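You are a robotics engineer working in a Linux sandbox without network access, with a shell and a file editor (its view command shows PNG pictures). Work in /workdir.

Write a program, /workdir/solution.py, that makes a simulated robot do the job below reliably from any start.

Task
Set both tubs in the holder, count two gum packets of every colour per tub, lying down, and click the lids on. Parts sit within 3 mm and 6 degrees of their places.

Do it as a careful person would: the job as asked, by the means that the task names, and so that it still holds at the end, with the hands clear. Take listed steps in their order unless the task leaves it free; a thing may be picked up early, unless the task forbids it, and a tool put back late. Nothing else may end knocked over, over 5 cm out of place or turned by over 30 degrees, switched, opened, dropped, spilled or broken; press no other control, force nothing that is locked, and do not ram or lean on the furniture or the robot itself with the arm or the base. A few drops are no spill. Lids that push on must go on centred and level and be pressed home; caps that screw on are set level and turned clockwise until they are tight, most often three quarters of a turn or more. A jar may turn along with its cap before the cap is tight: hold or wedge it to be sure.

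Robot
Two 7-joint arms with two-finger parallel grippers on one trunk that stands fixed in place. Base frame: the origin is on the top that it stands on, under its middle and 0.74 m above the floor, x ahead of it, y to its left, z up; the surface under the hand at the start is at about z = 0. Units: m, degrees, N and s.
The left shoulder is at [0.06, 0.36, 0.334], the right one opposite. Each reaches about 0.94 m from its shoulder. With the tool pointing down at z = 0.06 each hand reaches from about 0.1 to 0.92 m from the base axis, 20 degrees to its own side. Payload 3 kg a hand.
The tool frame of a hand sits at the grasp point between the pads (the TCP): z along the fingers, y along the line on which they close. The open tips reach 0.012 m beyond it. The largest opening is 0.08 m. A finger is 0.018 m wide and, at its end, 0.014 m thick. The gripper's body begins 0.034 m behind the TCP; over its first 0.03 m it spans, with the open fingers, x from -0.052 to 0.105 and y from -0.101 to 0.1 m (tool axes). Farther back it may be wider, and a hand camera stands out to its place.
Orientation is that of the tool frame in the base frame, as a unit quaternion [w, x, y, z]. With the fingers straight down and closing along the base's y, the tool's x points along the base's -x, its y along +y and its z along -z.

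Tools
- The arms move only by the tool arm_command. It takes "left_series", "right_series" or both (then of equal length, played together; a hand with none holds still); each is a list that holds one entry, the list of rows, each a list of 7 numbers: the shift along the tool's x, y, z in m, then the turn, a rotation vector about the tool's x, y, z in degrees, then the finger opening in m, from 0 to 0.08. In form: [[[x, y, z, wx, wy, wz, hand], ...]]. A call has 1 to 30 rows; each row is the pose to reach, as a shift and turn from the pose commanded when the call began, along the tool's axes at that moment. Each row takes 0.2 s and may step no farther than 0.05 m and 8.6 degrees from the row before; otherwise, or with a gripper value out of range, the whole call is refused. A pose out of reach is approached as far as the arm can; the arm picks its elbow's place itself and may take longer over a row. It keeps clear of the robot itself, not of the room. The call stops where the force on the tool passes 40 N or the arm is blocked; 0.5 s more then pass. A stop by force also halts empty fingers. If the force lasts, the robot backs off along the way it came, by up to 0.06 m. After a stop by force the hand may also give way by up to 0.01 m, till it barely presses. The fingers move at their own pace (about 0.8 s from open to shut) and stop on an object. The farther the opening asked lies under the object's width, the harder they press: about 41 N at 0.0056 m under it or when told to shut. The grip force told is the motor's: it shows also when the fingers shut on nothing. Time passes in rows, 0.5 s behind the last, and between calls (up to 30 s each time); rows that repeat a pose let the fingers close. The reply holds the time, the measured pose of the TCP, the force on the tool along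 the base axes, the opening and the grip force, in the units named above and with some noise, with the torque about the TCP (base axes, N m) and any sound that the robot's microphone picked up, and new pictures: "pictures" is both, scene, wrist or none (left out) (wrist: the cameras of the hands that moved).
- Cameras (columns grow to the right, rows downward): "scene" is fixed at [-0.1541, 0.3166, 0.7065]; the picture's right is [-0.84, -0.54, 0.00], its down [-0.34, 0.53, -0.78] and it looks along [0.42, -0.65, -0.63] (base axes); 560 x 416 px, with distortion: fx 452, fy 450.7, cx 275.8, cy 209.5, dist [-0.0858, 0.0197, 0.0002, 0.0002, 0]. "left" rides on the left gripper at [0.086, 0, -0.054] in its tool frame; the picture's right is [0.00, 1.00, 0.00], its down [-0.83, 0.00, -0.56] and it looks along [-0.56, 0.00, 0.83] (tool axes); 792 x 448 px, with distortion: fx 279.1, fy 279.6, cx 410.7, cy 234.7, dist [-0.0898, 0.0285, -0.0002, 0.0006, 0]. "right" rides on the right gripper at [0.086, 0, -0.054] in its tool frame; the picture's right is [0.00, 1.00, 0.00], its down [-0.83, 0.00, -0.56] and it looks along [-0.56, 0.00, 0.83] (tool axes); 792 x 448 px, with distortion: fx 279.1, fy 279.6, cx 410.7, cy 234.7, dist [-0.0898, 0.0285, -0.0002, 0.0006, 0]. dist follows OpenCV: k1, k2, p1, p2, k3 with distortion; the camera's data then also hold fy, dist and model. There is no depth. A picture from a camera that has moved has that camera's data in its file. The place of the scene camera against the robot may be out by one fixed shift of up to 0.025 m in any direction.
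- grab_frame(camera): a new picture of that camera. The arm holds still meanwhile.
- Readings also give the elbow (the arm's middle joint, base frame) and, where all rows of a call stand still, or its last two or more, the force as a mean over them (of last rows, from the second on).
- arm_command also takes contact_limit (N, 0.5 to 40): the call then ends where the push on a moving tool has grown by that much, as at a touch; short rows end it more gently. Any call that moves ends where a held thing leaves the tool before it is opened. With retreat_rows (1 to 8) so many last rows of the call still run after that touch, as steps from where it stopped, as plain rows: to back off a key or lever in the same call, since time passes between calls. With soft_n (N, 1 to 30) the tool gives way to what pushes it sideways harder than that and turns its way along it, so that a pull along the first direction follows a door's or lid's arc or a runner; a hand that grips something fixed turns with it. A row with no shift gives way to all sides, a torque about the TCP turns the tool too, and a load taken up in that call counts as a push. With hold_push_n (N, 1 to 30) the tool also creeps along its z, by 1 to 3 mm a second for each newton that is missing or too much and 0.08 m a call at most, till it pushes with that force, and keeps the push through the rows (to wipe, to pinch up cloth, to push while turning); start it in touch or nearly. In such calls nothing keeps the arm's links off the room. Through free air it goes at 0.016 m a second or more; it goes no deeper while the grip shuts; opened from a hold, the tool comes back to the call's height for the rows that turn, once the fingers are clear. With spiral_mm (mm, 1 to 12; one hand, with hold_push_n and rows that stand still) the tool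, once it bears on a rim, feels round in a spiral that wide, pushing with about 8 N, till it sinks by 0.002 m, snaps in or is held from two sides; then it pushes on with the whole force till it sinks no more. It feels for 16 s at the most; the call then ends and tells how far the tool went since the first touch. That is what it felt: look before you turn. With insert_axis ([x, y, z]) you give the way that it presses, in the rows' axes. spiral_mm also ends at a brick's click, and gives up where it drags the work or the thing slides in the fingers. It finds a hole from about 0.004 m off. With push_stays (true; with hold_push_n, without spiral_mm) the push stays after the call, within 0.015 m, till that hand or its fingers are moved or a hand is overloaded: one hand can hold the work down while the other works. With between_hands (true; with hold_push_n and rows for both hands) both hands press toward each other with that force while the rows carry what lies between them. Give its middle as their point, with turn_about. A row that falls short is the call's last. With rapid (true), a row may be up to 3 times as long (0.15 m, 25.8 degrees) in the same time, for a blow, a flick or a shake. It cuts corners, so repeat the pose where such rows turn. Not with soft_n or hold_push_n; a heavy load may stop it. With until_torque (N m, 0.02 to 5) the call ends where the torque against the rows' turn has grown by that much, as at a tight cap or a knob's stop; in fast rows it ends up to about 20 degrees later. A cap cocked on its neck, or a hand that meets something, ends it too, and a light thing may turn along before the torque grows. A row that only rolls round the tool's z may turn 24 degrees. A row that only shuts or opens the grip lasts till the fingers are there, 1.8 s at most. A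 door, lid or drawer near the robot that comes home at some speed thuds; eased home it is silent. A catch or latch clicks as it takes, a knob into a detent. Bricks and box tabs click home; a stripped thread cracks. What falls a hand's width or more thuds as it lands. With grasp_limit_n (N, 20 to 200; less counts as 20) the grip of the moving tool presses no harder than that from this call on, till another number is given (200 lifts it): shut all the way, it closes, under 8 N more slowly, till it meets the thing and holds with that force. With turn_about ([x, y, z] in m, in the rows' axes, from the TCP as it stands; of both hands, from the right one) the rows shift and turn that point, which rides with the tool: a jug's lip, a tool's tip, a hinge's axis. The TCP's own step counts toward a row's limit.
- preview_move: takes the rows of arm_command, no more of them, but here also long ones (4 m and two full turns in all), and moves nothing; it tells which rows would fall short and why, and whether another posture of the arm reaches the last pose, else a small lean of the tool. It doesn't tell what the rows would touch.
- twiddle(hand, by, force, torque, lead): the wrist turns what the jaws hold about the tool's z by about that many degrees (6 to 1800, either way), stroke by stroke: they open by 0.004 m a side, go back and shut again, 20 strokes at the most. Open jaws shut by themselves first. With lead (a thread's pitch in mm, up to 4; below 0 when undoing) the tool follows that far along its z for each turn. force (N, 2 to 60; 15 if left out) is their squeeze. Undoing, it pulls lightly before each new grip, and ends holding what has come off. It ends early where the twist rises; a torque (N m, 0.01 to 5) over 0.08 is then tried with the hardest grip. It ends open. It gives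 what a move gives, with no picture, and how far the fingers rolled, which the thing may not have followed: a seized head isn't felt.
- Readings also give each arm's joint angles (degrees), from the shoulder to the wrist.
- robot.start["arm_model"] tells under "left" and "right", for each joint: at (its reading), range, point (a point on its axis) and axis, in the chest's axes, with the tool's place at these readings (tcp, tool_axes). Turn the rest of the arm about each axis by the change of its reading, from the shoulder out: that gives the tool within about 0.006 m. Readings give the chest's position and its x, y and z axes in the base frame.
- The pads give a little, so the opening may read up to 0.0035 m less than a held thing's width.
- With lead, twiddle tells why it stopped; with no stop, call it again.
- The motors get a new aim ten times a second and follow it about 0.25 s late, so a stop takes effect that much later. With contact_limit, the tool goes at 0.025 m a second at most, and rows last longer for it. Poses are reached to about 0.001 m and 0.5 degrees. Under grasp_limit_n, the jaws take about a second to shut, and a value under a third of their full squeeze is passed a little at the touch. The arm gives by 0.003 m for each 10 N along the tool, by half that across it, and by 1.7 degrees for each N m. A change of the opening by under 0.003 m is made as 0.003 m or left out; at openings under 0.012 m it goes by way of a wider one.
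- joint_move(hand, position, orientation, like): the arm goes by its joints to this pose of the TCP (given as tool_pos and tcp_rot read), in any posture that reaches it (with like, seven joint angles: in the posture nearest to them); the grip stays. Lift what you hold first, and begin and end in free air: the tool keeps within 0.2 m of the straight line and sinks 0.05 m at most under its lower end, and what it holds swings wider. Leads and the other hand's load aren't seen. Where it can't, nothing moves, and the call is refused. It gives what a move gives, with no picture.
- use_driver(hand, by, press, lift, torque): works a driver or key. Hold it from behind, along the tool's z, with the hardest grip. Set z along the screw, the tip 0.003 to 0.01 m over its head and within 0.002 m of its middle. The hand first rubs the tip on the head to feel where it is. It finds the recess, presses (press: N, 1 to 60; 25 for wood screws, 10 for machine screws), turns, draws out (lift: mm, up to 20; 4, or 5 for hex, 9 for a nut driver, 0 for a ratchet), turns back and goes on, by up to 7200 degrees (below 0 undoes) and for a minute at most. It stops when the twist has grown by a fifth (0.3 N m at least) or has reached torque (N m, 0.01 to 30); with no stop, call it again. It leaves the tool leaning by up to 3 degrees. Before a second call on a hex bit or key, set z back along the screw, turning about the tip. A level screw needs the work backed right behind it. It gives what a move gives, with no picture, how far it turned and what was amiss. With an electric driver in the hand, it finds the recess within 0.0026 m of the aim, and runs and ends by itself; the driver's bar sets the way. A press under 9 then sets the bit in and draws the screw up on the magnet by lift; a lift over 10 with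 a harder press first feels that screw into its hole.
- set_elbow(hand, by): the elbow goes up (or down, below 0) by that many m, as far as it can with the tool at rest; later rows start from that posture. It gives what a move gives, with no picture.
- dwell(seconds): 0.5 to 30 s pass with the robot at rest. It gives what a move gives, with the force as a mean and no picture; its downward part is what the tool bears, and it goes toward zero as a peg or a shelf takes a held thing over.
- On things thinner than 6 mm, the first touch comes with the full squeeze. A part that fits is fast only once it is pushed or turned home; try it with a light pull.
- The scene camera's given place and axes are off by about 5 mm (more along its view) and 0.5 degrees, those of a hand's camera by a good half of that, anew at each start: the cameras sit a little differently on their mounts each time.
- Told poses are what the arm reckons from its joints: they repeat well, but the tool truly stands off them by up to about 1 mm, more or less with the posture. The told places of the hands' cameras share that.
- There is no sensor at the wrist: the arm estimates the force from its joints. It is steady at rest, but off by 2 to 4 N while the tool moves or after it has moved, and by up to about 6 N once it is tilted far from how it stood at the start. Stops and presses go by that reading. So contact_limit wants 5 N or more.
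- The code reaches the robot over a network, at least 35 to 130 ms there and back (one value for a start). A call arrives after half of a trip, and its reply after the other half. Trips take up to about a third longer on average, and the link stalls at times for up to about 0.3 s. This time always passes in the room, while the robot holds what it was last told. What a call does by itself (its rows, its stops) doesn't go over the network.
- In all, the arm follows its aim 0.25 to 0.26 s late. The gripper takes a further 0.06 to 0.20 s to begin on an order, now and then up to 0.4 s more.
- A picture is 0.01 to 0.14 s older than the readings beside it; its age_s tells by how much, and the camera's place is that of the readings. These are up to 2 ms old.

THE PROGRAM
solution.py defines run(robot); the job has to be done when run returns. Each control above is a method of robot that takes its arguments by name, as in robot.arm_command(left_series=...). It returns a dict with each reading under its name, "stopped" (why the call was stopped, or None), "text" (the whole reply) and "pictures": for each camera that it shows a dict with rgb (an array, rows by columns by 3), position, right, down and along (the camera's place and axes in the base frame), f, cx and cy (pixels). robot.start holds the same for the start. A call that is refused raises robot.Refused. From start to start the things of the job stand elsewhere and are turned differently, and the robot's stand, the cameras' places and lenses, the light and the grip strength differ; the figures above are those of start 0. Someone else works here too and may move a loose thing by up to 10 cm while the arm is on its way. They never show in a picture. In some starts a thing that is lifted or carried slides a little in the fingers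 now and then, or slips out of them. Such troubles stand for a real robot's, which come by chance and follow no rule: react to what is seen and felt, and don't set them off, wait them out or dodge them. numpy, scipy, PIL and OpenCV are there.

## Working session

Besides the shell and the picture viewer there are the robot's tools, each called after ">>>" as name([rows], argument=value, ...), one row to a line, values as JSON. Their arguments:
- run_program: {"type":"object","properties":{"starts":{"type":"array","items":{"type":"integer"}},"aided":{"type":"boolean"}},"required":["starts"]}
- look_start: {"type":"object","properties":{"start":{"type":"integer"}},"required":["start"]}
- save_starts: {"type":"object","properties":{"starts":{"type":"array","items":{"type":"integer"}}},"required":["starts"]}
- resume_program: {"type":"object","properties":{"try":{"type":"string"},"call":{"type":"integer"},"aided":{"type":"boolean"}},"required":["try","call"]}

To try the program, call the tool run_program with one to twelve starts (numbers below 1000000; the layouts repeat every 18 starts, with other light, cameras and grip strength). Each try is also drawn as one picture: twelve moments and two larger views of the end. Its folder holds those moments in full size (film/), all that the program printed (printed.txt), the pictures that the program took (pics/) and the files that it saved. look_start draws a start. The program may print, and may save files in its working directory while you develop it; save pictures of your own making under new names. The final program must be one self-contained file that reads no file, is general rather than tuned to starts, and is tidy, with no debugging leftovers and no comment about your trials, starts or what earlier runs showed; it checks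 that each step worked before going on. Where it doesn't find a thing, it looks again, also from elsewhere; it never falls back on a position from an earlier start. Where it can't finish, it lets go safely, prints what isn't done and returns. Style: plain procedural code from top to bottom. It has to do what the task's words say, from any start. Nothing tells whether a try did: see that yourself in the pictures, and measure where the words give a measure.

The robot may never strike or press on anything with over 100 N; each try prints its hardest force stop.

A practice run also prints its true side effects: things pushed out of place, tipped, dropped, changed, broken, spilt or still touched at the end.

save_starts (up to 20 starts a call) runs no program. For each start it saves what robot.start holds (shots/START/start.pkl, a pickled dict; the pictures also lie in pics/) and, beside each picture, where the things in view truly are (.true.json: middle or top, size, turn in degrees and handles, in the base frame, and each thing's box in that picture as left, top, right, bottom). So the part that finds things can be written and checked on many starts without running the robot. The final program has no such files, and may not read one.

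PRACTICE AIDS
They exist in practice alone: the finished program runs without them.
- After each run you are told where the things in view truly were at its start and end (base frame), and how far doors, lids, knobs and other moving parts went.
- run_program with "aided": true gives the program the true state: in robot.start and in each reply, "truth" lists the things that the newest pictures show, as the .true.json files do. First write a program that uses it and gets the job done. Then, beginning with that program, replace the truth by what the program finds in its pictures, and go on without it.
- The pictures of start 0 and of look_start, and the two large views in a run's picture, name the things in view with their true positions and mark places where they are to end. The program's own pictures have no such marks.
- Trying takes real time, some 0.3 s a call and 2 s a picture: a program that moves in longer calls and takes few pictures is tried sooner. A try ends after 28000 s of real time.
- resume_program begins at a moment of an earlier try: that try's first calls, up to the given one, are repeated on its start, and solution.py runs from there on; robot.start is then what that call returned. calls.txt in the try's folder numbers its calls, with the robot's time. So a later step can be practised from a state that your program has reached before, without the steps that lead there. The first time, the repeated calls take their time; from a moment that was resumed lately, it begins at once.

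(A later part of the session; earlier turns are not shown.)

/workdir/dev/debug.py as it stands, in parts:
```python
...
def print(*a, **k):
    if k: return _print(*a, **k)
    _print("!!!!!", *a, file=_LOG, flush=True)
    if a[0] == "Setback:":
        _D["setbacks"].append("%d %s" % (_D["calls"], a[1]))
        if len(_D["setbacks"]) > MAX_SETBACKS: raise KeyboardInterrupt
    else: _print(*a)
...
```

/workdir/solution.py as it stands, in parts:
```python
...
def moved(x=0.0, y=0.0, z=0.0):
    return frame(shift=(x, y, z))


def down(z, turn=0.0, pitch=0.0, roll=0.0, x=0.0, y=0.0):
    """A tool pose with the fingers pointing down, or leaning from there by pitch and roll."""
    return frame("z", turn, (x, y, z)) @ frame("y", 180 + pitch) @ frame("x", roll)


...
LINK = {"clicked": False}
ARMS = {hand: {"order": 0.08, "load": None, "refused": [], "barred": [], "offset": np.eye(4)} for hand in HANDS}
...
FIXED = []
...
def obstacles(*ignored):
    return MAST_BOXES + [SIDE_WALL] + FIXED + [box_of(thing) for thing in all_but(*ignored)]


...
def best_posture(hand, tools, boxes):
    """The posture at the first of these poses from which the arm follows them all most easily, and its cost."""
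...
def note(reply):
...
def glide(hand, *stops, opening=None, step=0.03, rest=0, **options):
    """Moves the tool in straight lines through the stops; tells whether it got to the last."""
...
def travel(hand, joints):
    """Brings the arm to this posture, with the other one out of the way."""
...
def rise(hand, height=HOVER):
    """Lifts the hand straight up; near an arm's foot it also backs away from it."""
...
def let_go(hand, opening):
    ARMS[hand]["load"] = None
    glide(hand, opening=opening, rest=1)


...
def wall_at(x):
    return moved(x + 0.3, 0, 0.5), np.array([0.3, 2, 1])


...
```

>>> resume_program(try="040_start338", call=512, aided=true)

```text
start 338: the program ran to its end; ended at 1002 s after 27 calls; force stops 0; side effects: none; picture: runs/042_start338/film.png
truly, at the start (base frame, m): clear gum tub middle [0.42, 0.092, 0.033], turned 30.0 degrees; thick gum packet middle [0.25, -0.317, 0.019], turned 0.0 degrees; thick gum packet middle [0.25, -0.363, 0.019], turned 0.0 degrees; thick gum packet middle [0.241, 0.109, 0.019], turned 0.0 degrees; thick gum packet middle [0.319, 0.201, 0.019], turned 0.0 degrees; thick gum packet middle [0.319, 0.155, 0.019], turned 0.0 degrees; thick gum packet middle [0.319, 0.109, 0.019], turned 0.0 degrees; thick gum packet middle [0.241, 0.247, 0.019], turned 0.0 degrees; thick gum packet middle [0.241, 0.201, 0.019], turned 0.0 degrees; clear gum tub middle [0.37, -0.106, 0.033], turned -156.0 degrees; thick gum packet middle [0.251, -0.455, 0.019], turned 0.0 degrees; thick gum packet middle [0.329, -0.455, 0.019], turned 0.0 degrees; thick gum packet middle [0.328, -0.317, 0.019], turned 0.0 degrees; thick gum packet middle [0.328, -0.363, 0.019], turned 0.0 degrees; thick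 gum packet middle [0.251, -0.409, 0.019], turned 0.0 degrees; thick gum packet middle [0.329, -0.409, 0.019], turned 0.0 degrees
truly, at the end (base frame, m): clear gum tub middle [0.27, -0.028, 0.041], turned -90.0 degrees; thick gum packet middle [0.269, -0.147, 0.023], turned 0.0 degrees; thick gum packet middle [0.27, -0.136, 0.023], turned 0.0 degrees; thick gum packet middle [0.27, -0.155, 0.023], turned 0.0 degrees; clear gum tub middle [0.271, -0.131, 0.041], turned -90.0 degrees; thick gum packet middle [0.271, -0.125, 0.023], turned 0.0 degrees; thick gum packet middle [0.27, -0.163, 0.023], turned 0.0 degrees; red tub lid middle [0.271, -0.131, 0.076], turned -90.0 degrees; red tub lid middle [0.271, -0.028, 0.077], turned -90.0 degrees; lollipop middle [0.239, 0.896, 0.053], turned -53.0 degrees; lollipop middle [0.24, 0.95, 0.053], turned -16.0 degrees; wooden lollipop rack middle [0.24, 1.005, 0.016], turned -90.0 degrees; black tree stand middle [0.275, 0.76, 0.077], turned -90.0 degrees
[([0.271, -0.131, 0.076], [0.068, 0.083], 0), ([0.271, -0.028, 0.077], [0.069, 0.084], 0)]
-0.028 0.0968 [-1.1, -0.2, 1.7] None
-0.028 0.0967 [-1.2, -0.6, 3.7] None
-0.028 0.0965 [-2.6, -1.9, 9.7] None
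-0.028 0.0965 [-2.3, -1.0, 11.9] None
-0.028 0.0962 [-3.3, -2.2, 17.5] None
-0.028 0.0961 [-4.0, -2.9, 20.7] None
-0.028 0.0961 [-5.0, -5.3, 27.0] None
-0.028 0.0961 [-4.5, -4.3, 29.2] None
-0.028 0.0961 [-5.0, -5.1, 32.2] None
-0.131 0.0955 [1.1, 0.2, 1.8] None
-0.131 0.0954 [-0.5, -1.8, 8.1] None
-0.131 0.0953 [-1.4, -3.0, 11.9] None
-0.131 0.0952 [-2.3, -4.2, 15.7] None
-0.131 0.0951 [-4.1, -6.7, 23.5] None
-0.131 0.0951 [-5.1, -8.2, 27.6] None
-0.131 0.095 [-6.8, -11.3, 36.0] None
[([0.271, -0.131, 0.076], [0.068, 0.083], 0), ([0.271, -0.028, 0.077], [0.069, 0.084], 0)]
```

```bash
cd /workdir && cp sol_030.py solution.py && cat >> solution.py <<'EOF'


def run(robot):
    LINK["robot"] = robot
    note(robot.start)
    FIXED[:] = [wall_at(0.6)]
    def lids():
        r = robot.grab_frame(camera="scene")
        print([(t["name"][-3:], t["centre"], t["foot_top_z"], t["tilt"]) for t in r["truth"] if t["name"] in ("red tub lid", "clear gum tub")])
        r = robot.grab_frame(camera="right")
        print([(t["name"][-3:], t["centre"], t["foot_top_z"], t["tilt"]) for t in r["truth"] if t["name"] in ("red tub lid", "clear gum tub")])
    hand = "right"
    y = -0.028
    joints, cost = min((best_posture(hand, [down(0.15, turn, x=0.271, y=y), down(0.09, turn, x=0.271, y=y)], obstacles()) for turn in (90, 270)), key=lambda p: p[1])
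    travel(hand, joints)
    lids()
    tool = moved(z=0.0885 - ARMS[hand]["aim"][2, 3]) @ ARMS[hand]["aim"]
    glide(hand, moved(z=0.02) @ tool, tool, step=0.006, rest=1)
    glide(hand, opening=0)
    print(ARMS[hand]["opening"], ARMS[hand]["force"])
    for dz in (0.003, 0.006, 0.03):
        glide(hand, moved(z=dz) @ tool, step=0.003, rest=2)
        print(dz, round(ARMS[hand]["tool"][2, 3], 4), ARMS[hand]["opening"], ARMS[hand]["force"], LINK["reply"].get("heard"), LINK["reply"]["stopped"])
    lids()
EOF
```

```text
(no output)
```

>>> resume_program(try="040_start338", call=512, aided=true)

```text
start 338: the program ran to its end; ended at 976 s after 11 calls; force stops 0; side effects: gum tub lid is still touched; picture: runs/043_start338/film.png
truly, at the start (base frame, m): clear gum tub middle [0.42, 0.092, 0.033], turned 30.0 degrees; thick gum packet middle [0.25, -0.317, 0.019], turned 0.0 degrees; thick gum packet middle [0.25, -0.363, 0.019], turned 0.0 degrees; thick gum packet middle [0.241, 0.109, 0.019], turned 0.0 degrees; thick gum packet middle [0.319, 0.201, 0.019], turned 0.0 degrees; thick gum packet middle [0.319, 0.155, 0.019], turned 0.0 degrees; thick gum packet middle [0.319, 0.109, 0.019], turned 0.0 degrees; thick gum packet middle [0.241, 0.247, 0.019], turned 0.0 degrees; thick gum packet middle [0.241, 0.201, 0.019], turned 0.0 degrees; clear gum tub middle [0.37, -0.106, 0.033], turned -156.0 degrees; thick gum packet middle [0.251, -0.455, 0.019], turned 0.0 degrees; thick gum packet middle [0.329, -0.455, 0.019], turned 0.0 degrees; thick gum packet middle [0.328, -0.317, 0.019], turned 0.0 degrees; thick gum packet middle [0.328, -0.363, 0.019], turned 0.0 degrees; thick gum packet middle [0.251, -0.409, 0.019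], turned 0.0 degrees; thick gum packet middle [0.329, -0.409, 0.019], turned 0.0 degrees
truly, at the end (base frame, m): clear gum tub middle [0.271, -0.029, 0.071], turned -90.0 degrees; thick gum packet middle [0.27, -0.023, 0.052], turned 180.0 degrees; thick gum packet middle [0.269, -0.147, 0.023], turned 0.0 degrees; thick gum packet middle [0.27, -0.136, 0.023], turned 0.0 degrees; thick gum packet middle [0.271, -0.052, 0.052], turned 180.0 degrees; thick gum packet middle [0.27, -0.155, 0.023], turned 0.0 degrees; clear gum tub middle [0.271, -0.131, 0.041], turned -90.0 degrees; thick gum packet middle [0.271, -0.125, 0.023], turned 0.0 degrees; thick gum packet middle [0.271, -0.034, 0.052], turned 179.0 degrees; thick gum packet middle [0.271, -0.044, 0.052], turned 0.0 degrees; thick gum packet middle [0.27, -0.163, 0.023], turned 0.0 degrees; thick gum packet middle [0.271, -0.06, 0.052], turned 180.0 degrees; red tub lid middle [0.271, -0.131, 0.076], turned -90.0 degrees; red tub lid middle [0.271, -0.028, 0.107], turned -90.0 degrees; wooden gum rack middle [0.28, 0.176, 0.007], turned -90.0 degrees; lollipop middle [0.239, 0.896, 0.053], turned -53.0 degrees
[('tub', [0.271, -0.028, 0.041], [0.008, 0.074], 0), ('tub', [0.271, -0.131, 0.041], [0.008, 0.074], 0), ('lid', [0.271, -0.131, 0.076], [0.068, 0.083], 0), ('lid', [0.271, -0.028, 0.077], [0.069, 0.084], 0)]
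[('tub', [0.271, -0.028, 0.041], [0.008, 0.074], 0), ('tub', [0.271, -0.131, 0.041], [0.008, 0.074], 0), ('lid', [0.271, -0.131, 0.076], [0.068, 0.083], 0), ('lid', [0.271, -0.028, 0.077], [0.069, 0.084], 0)]
0.0569 [-0.5, 0.6, 2.3]
0.003 0.0912 0.0569 [-0.6, -0.3, -0.3] None None
0.006 0.0939 0.0569 [-1.1, -0.5, -1.3] None None
0.03 0.1182 0.0569 [0.8, 0.2, -0.1] None None
[('tub', [0.271, -0.029, 0.071], [0.038, 0.104], 0), ('tub', [0.271, -0.131, 0.041], [0.008, 0.074], 0), ('lid', [0.271, -0.131, 0.076], [0.068, 0.083], 0), ('lid', [0.271, -0.028, 0.107], [0.099, 0.114], 0)]
[('tub', [0.271, -0.029, 0.071], [0.038, 0.104], 0), ('tub', [0.271, -0.131, 0.041], [0.008, 0.074], 0), ('lid', [0.271, -0.131, 0.076], [0.068, 0.083], 0), ('lid', [0.271, -0.028, 0.107], [0.099, 0.114], 0)]
```

```bash
cd /workdir && cp sol_030.py solution.py && cat >> solution.py <<'EOF'


def run(robot):
    LINK["robot"] = robot
    note(robot.start)
    FIXED[:] = [wall_at(0.6)]
    def seen(camera):
        return [t for t in robot.grab_frame(camera=camera)["truth"] if t["name"] in ("red tub lid", "clear gum tub")]
    first = seen("scene")
    print("end:", [(t["name"][-3:], t["centre"], t["yaw"], t["tilt"]) for t in first])
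    hand = "right"
    for x, y, _ in [t["centre"] for t in first if t["name"] == "red tub lid"]:
        joints, cost = min((best_posture(hand, [down(0.15, turn, x=x, y=y), down(0.09, turn, x=x, y=y)], obstacles()) for turn in (90, 270)), key=lambda p: p[1])
        travel(hand, joints)
        tool = moved(z=0.0885 - ARMS[hand]["aim"][2, 3]) @ ARMS[hand]["aim"]
        glide(hand, moved(z=0.02) @ tool, tool, step=0.006, rest=1)
        glide(hand, opening=0)
        glide(hand, moved(z=0.008) @ tool, step=0.003, rest=2)
        print("lid lifted 8 mm:", [(t["name"][-3:], t["centre"]) for t in seen("scene") + seen(hand) if abs(t["centre"][1] - y) < 0.02])
        glide(hand, tool, step=0.003, rest=1)
        let_go(hand, 0.08)
        rise(hand, 0.15)
EOF
```

```text
(no output)
```

>>> resume_program(try="040_start347", call=620, aided=true)

```text
start 347: the program ran to its end; ended at 1157 s after 20 calls; force stops 0; side effects: none; picture: runs/044_start347/film.png
truly, at the start (base frame, m): clear gum tub middle [0.362, 0.022, 0.033], turned -7.0 degrees; thick gum packet middle [0.208, -0.215, 0.019], turned -10.0 degrees; thick gum packet middle [0.2, -0.261, 0.019], turned -10.0 degrees; thick gum packet middle [0.254, 0.156, 0.019], turned 1.0 degrees; thick gum packet middle [0.331, 0.249, 0.019], turned 1.0 degrees; thick gum packet middle [0.331, 0.203, 0.019], turned 1.0 degrees; thick gum packet middle [0.332, 0.157, 0.019], turned 1.0 degrees; thick gum packet middle [0.252, 0.294, 0.019], turned 1.0 degrees; thick gum packet middle [0.253, 0.248, 0.019], turned 1.0 degrees; clear gum tub middle [0.473, -0.271, 0.033], turned -84.0 degrees; thick gum packet middle [0.184, -0.351, 0.019], turned -10.0 degrees; thick gum packet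 middle [0.261, -0.365, 0.019], turned -10.0 degrees; thick gum packet middle [0.285, -0.229, 0.019], turned -10.0 degrees; thick gum packet middle [0.277, -0.274, 0.019], turned -10.0 degrees; thick gum packet middle [0.192, -0.306, 0.019], turned -10.0 degrees; thick gum packet middle [0.269, -0.319, 0.019], turned -10.0 degrees
truly, at the end (base frame, m): clear gum tub middle [0.27, -0.081, 0.041], turned -90.0 degrees; thick gum packet middle [0.27, -0.001, 0.023], turned 0.0 degrees; clear gum tub middle [0.271, 0.022, 0.041], turned -90.0 degrees; thick gum packet middle [0.27, -0.009, 0.023], turned 0.0 degrees; red tub lid middle [0.27, -0.081, 0.076], turned 90.0 degrees; red tub lid middle [0.271, 0.022, 0.076], turned -90.0 degrees; wooden gum rack middle [0.292, 0.225, 0.007], turned -89.0 degrees; gum tub leaflet middle [0.556, 0.036, 0.133], turned -92.0 degrees; wooden gum rack middle [0.27, -0.288, 0.007], turned -100.0 degrees; black tree stand middle [0.275, 0.81, 0.077], turned -90.0 degrees; lollipop middle [0.241, 0.456, 0.053], turned 58.0 degrees
end: [('tub', [0.27, -0.081, 0.041], -90.0, 0), ('tub', [0.271, 0.022, 0.041], -90.0, 0), ('lid', [0.27, -0.081, 0.076], 90.0, 0), ('lid', [0.271, 0.022, 0.076], -90.0, 0)]
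lid lifted 8 mm: [('tub', [0.27, -0.081, 0.048]), ('lid', [0.27, -0.081, 0.083]), ('tub', [0.27, -0.081, 0.048]), ('lid', [0.27, -0.081, 0.083])]
lid lifted 8 mm: [('tub', [0.271, 0.022, 0.048]), ('lid', [0.271, 0.022, 0.083]), ('tub', [0.271, 0.022, 0.048]), ('lid', [0.271, 0.022, 0.083])]
```

>>> resume_program(try="040_start340", call=665, aided=true)

```text
start 340: the program ran to its end; ended at 1343 s after 21 calls; force stops 0; side effects: none; picture: runs/045_start340/film.png
truly, at the start (base frame, m): clear gum tub middle [0.335, 0.05, 0.033], turned -150.0 degrees; thick gum packet middle [0.202, -0.238, 0.019], turned 8.0 degrees; thick gum packet middle [0.208, -0.284, 0.019], turned 8.0 degrees; thick gum packet middle [0.103, 0.114, 0.019], turned -3.0 degrees; thick gum packet middle [0.185, 0.202, 0.019], turned -3.0 degrees; thick gum packet middle [0.183, 0.156, 0.019], turned -3.0 degrees; thick gum packet middle [0.181, 0.11, 0.019], turned -3.0 degrees; thick gum packet middle [0.11, 0.252, 0.019], turned -3.0 degrees; thick gum packet middle [0.108, 0.206, 0.019], turned -3.0 degrees; clear gum tub middle [0.347, -0.133, 0.033], turned -131.0 degrees; thick gum packet middle [0.22, -0.375, 0.019], turned 8.0 degrees; thick gum packet middle [0.297, -0.365, 0.019], turned 8.0 degrees; thick gum packet middle [0.279, -0.228, 0.019], turned 8.0 degrees; thick gum packet middle [0.285, -0.274, 0.019], turned 8.0 degrees; thick gum packet middle [0.214, -0.329, 0.019], turned 8.0 degrees; thick gum packet middle [0.291, -0.319, 0.019], turned 8.0 degrees
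truly, at the end (base frame, m): clear gum tub middle [0.22, -0.131, 0.041], turned -90.0 degrees; clear gum tub middle [0.22, -0.028, 0.041], turned -90.0 degrees; thick gum packet middle [0.221, -0.057, 0.023], turned 1.0 degrees; thick gum packet middle [0.219, -0.049, 0.023], turned 1.0 degrees; red tub lid middle [0.22, -0.131, 0.076], turned -90.0 degrees; red tub lid middle [0.22, -0.028, 0.076], turned -90.0 degrees; wooden gum rack middle [0.146, 0.193, 0.007], turned -92.0 degrees; wooden gum rack middle [0.244, -0.302, 0.007], turned -86.0 degrees; gum tub leaflet middle [0.54, -0.049, 0.133], turned -87.0 degrees; lollipop middle [0.189, 0.622, 0.053], turned -16.0 degrees; lollipop middle [0.19, 0.568, 0.053], turned 21.0 degrees; lollipop middle [0.191, 0.406, 0.053], turned 58.0 degrees
end: [('tub', [0.22, -0.131, 0.041], -90.0, 0), ('tub', [0.22, -0.028, 0.041], -90.0, 0), ('lid', [0.22, -0.131, 0.076], -90.0, 0), ('lid', [0.22, -0.028, 0.076], -90.0, 0)]
lid lifted 8 mm: [('tub', [0.22, -0.131, 0.049]), ('lid', [0.22, -0.131, 0.084]), ('tub', [0.22, -0.131, 0.049]), ('lid', [0.22, -0.131, 0.084])]
lid lifted 8 mm: [('tub', [0.22, -0.028, 0.049]), ('lid', [0.22, -0.028, 0.083]), ('tub', [0.22, -0.028, 0.049]), ('lid', [0.22, -0.028, 0.083])]
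```

>>> resume_program(try="040_start342", call=549, aided=true)

```text
start 342: the program crashed; ended at 1051 s after 1 calls; force stops 0; side effects: none; picture: runs/046_start342/film.png
truly, at the start (base frame, m): clear gum tub middle [0.068, -0.132, 0.033], turned -137.0 degrees; thick gum packet middle [0.167, -0.552, 0.019], turned 23.0 degrees; thick gum packet middle [0.185, -0.594, 0.019], turned 23.0 degrees; thick gum packet middle [0.313, -0.121, 0.019], turned -1.0 degrees; thick gum packet middle [0.392, -0.03, 0.019], turned -1.0 degrees; thick gum packet middle [0.391, -0.076, 0.019], turned -1.0 degrees; thick gum packet middle [0.391, -0.122, 0.019], turned -1.0 degrees; thick gum packet middle [0.315, 0.017, 0.019], turned -1.0 degrees; thick gum packet middle [0.314, -0.029, 0.019], turned -1.0 degrees; clear gum tub middle [0.418, -0.436, 0.033], turned 5.0 degrees; thick gum packet middle [0.222, -0.679, 0.019], turned 23.0 degrees; thick gum packet middle [0.294, -0.648, 0.019], turned 23.0 degrees; thick gum packet middle [0.239, -0.521, 0.019], turned 23.0 degrees; thick gum packet middle [0.257, -0.563, 0.019], turned 23.0 degrees; thick gum packet middle [0.204, -0.637, 0.019], turned 23.0 degrees; thick gum packet middle [0.275, -0.606, 0.019], turned 23.0 degrees
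truly, at the end (base frame, m): clear gum tub middle [0.32, -0.277, 0.041], turned 90.0 degrees; thick gum packet middle [0.319, -0.254, 0.023], turned -180.0 degrees; thick gum packet middle [0.32, -0.246, 0.023], turned 0.0 degrees; thick gum packet middle [0.321, -0.376, 0.023], turned -180.0 degrees; thick gum packet middle [0.323, -0.397, 0.023], turned -180.0 degrees; thick gum packet middle [0.322, -0.386, 0.023], turned -180.0 degrees; clear gum tub middle [0.321, -0.382, 0.041], turned -90.0 degrees; thick gum packet middle [0.32, -0.35, 0.023], turned 0.0 degrees; thick gum packet middle [0.322, -0.272, 0.031], turned -178.0 degrees; thick gum packet middle [0.321, -0.262, 0.023], turned -180.0 degrees; red tub lid middle [0.321, -0.382, 0.076], turned -90.0 degrees; red tub lid middle [0.32, -0.277, 0.076], turned -90.0 degrees; wooden gum rack middle [0.227, -0.596, 0.007], turned -66.0 degrees
end: [('tub', [0.32, -0.277, 0.041], 90.0, 0), ('tub', [0.321, -0.382, 0.041], -90.0, 0), ('lid', [0.321, -0.382, 0.076], -90.0, 0)]
Traceback (most recent call last):
  File "solution.py", line 1841, in run
    travel(hand, joints)
    ~~~~~~^^^^^^^^^^^^^^
  File "solution.py", line 1197, in travel
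    if norm(difference(arm["tool"], link_frames(hand, joints)[-1][0])) < 6 and abs(arm["joints"] - joints).max() < 25:
                                    ~~~~~~~~~~~^^^^^^^^^^^^^^
  File "solution.py", line 223, in link_frames
    angles = np.atleast_2d(joints) * JOINT_SIGN[hand] + JOINT_ZERO[hand]
             ~~~~~~~~~~~~~~~~~~~~~~^~~~~~~~~~~~~~~~~~
TypeError: unsupported operand type(s) for *: 'NoneType' and 'int'
```

>>> resume_program(try="040_start346", call=631, aided=true)

```text
start 346: the program ran to its end; ended at 1261 s after 20 calls; force stops 0; side effects: none; picture: runs/047_start346/film.png
truly, at the start (base frame, m): clear gum tub middle [0.588, 0.257, 0.033], turned 28.0 degrees; thick gum packet middle [0.294, -0.197, 0.019], turned -13.0 degrees; thick gum packet middle [0.283, -0.242, 0.019], turned -13.0 degrees; thick gum packet middle [0.184, 0.182, 0.019], turned -29.0 degrees; thick gum packet middle [0.297, 0.225, 0.019], turned -29.0 degrees; thick gum packet middle [0.274, 0.185, 0.019], turned -29.0 degrees; thick gum packet middle [0.252, 0.145, 0.019], turned -29.0 degrees; thick gum packet middle [0.251, 0.303, 0.019], turned -29.0 degrees; thick gum packet middle [0.228, 0.263, 0.019], turned -29.0 degrees; clear gum tub middle [0.416, 0.022, 0.033], turned -107.0 degrees; thick gum packet middle [0.262, -0.332, 0.019], turned -13.0 degrees; thick gum packet middle [0.338, -0.349, 0.019], turned -13.0 degrees; thick gum packet middle [0.369, -0.215, 0.019], turned -13.0 degrees; thick gum packet middle [0.359, -0.26, 0.019], turned -13.0 degrees; thick gum packet middle [0.273, -0.287, 0.019], turned -13.0 degrees; thick gum packet middle [0.349, -0.305, 0.019], turned -13.0 degrees
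truly, at the end (base frame, m): clear gum tub middle [0.321, 0.021, 0.041], turned 90.0 degrees; thick gum packet middle [0.32, 0.027, 0.023], turned 179.0 degrees; thick gum packet middle [0.321, -0.075, 0.023], turned 0.0 degrees; thick gum packet middle [0.321, 0.017, 0.023], turned 180.0 degrees; thick gum packet middle [0.322, -0.104, 0.023], turned 0.0 degrees; thick gum packet middle [0.321, -0.112, 0.023], turned 0.0 degrees; clear gum tub middle [0.321, -0.081, 0.041], turned -90.0 degrees; thick gum packet middle [0.32, 0.036, 0.023], turned 179.0 degrees; thick gum packet middle [0.321, -0.086, 0.023], turned 0.0 degrees; thick gum packet middle [0.32, -0.096, 0.023], turned 180.0 degrees; red tub lid middle [0.321, 0.021, 0.076], turned -90.0 degrees; red tub lid middle [0.321, -0.081, 0.076], turned -90.0 degrees; wooden gum rack middle [0.316, -0.27, 0.007], turned -103.0 degrees; gum tub leaflet middle [0.601, -0.048, 0.133], turned -83.0 degrees; wooden gum rack middle [0.251, 0.224, 0.007], turned -119.0 degrees; black tree stand middle [0.325, 0.81, 0.077], turned -90.0 degrees
end: [('tub', [0.321, 0.021, 0.041], 90.0, 0), ('tub', [0.321, -0.081, 0.041], -90.0, 0), ('lid', [0.321, 0.021, 0.076], -90.0, 0), ('lid', [0.321, -0.081, 0.076], -90.0, 0)]
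lid lifted 8 mm: [('tub', [0.321, 0.021, 0.049]), ('lid', [0.321, 0.021, 0.083]), ('tub', [0.321, 0.021, 0.049]), ('lid', [0.321, 0.021, 0.083])]
lid lifted 8 mm: [('tub', [0.321, -0.081, 0.049]), ('lid', [0.321, -0.081, 0.083]), ('tub', [0.321, -0.081, 0.049]), ('lid', [0.321, -0.081, 0.083])]
```

```bash
cd /workdir && cp sol_030.py solution.py && cmp solution.py runs/040_start347/solution.py && cmp solution.py runs/030_start312/solution.py && echo "final program in place" && grep -c "truth\|open(" solution.py; for d in runs/030_* runs/040_*; do echo "$(basename $d): $(cat $d/printed.txt | tr '\n' '|')"; done
```

```text
final program in place
0
030_start312: Both tubs are filled and closed.|
030_start313: Setback: a tub is not where it was|Both tubs are filled and closed.|
030_start314: Both tubs are filled and closed.|
030_start315: Both tubs are filled and closed.|
030_start316: Setback: the left hand was held up|Setback: a lid is not where it was|Both tubs are filled and closed.|
030_start317: Setback: a purple is not where it was|Both tubs are filled and closed.|
030_start318: Both tubs are filled and closed.|
030_start319: Setback: the right hand was held up|Both tubs are filled and closed.|
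030_start320: Setback: the tub does not go into its pocket|Setback: the tub is not in the left hand|Both tubs are filled and closed.|
030_start321: Setback: the tub is not in the right hand|Setback: the right arm has no clear way|Both tubs are filled and closed.|
030_start322: Both tubs are filled and closed.|
030_start323: Both tubs are filled and closed.|
040_start336: Both tubs are filled and closed.|
040_start337: Both tubs are filled and closed.|
040_start338: Setback: the lid is not in the right hand|Both tubs are filled and closed.|
040_start339: Both tubs are filled and closed.|
040_start340: Setback: the tub is not in the left hand|Setback: the tub can't be brought to its place|Setback: the tub can't be brought to its place|Setback: the left hand was held up|Both tubs are filled and closed.|
040_start341: Setback: a tub is not where it was|Both tubs are filled and closed.|
040_start342: Both tubs are filled and closed.|
040_start343: Both tubs are filled and closed.|
040_start344: Both tubs are filled and closed.|
040_start345: Both tubs are filled and closed.|
040_start346: Setback: the tub is not in the left hand|Setback: the tub is not in the left hand|Both tubs are filled and closed.|
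040_start347: Setback: the tub does not go into its pocket|Setback: the right hand was held up|Setback: a lid is not where it was|Both tubs are filled and closed.|
```

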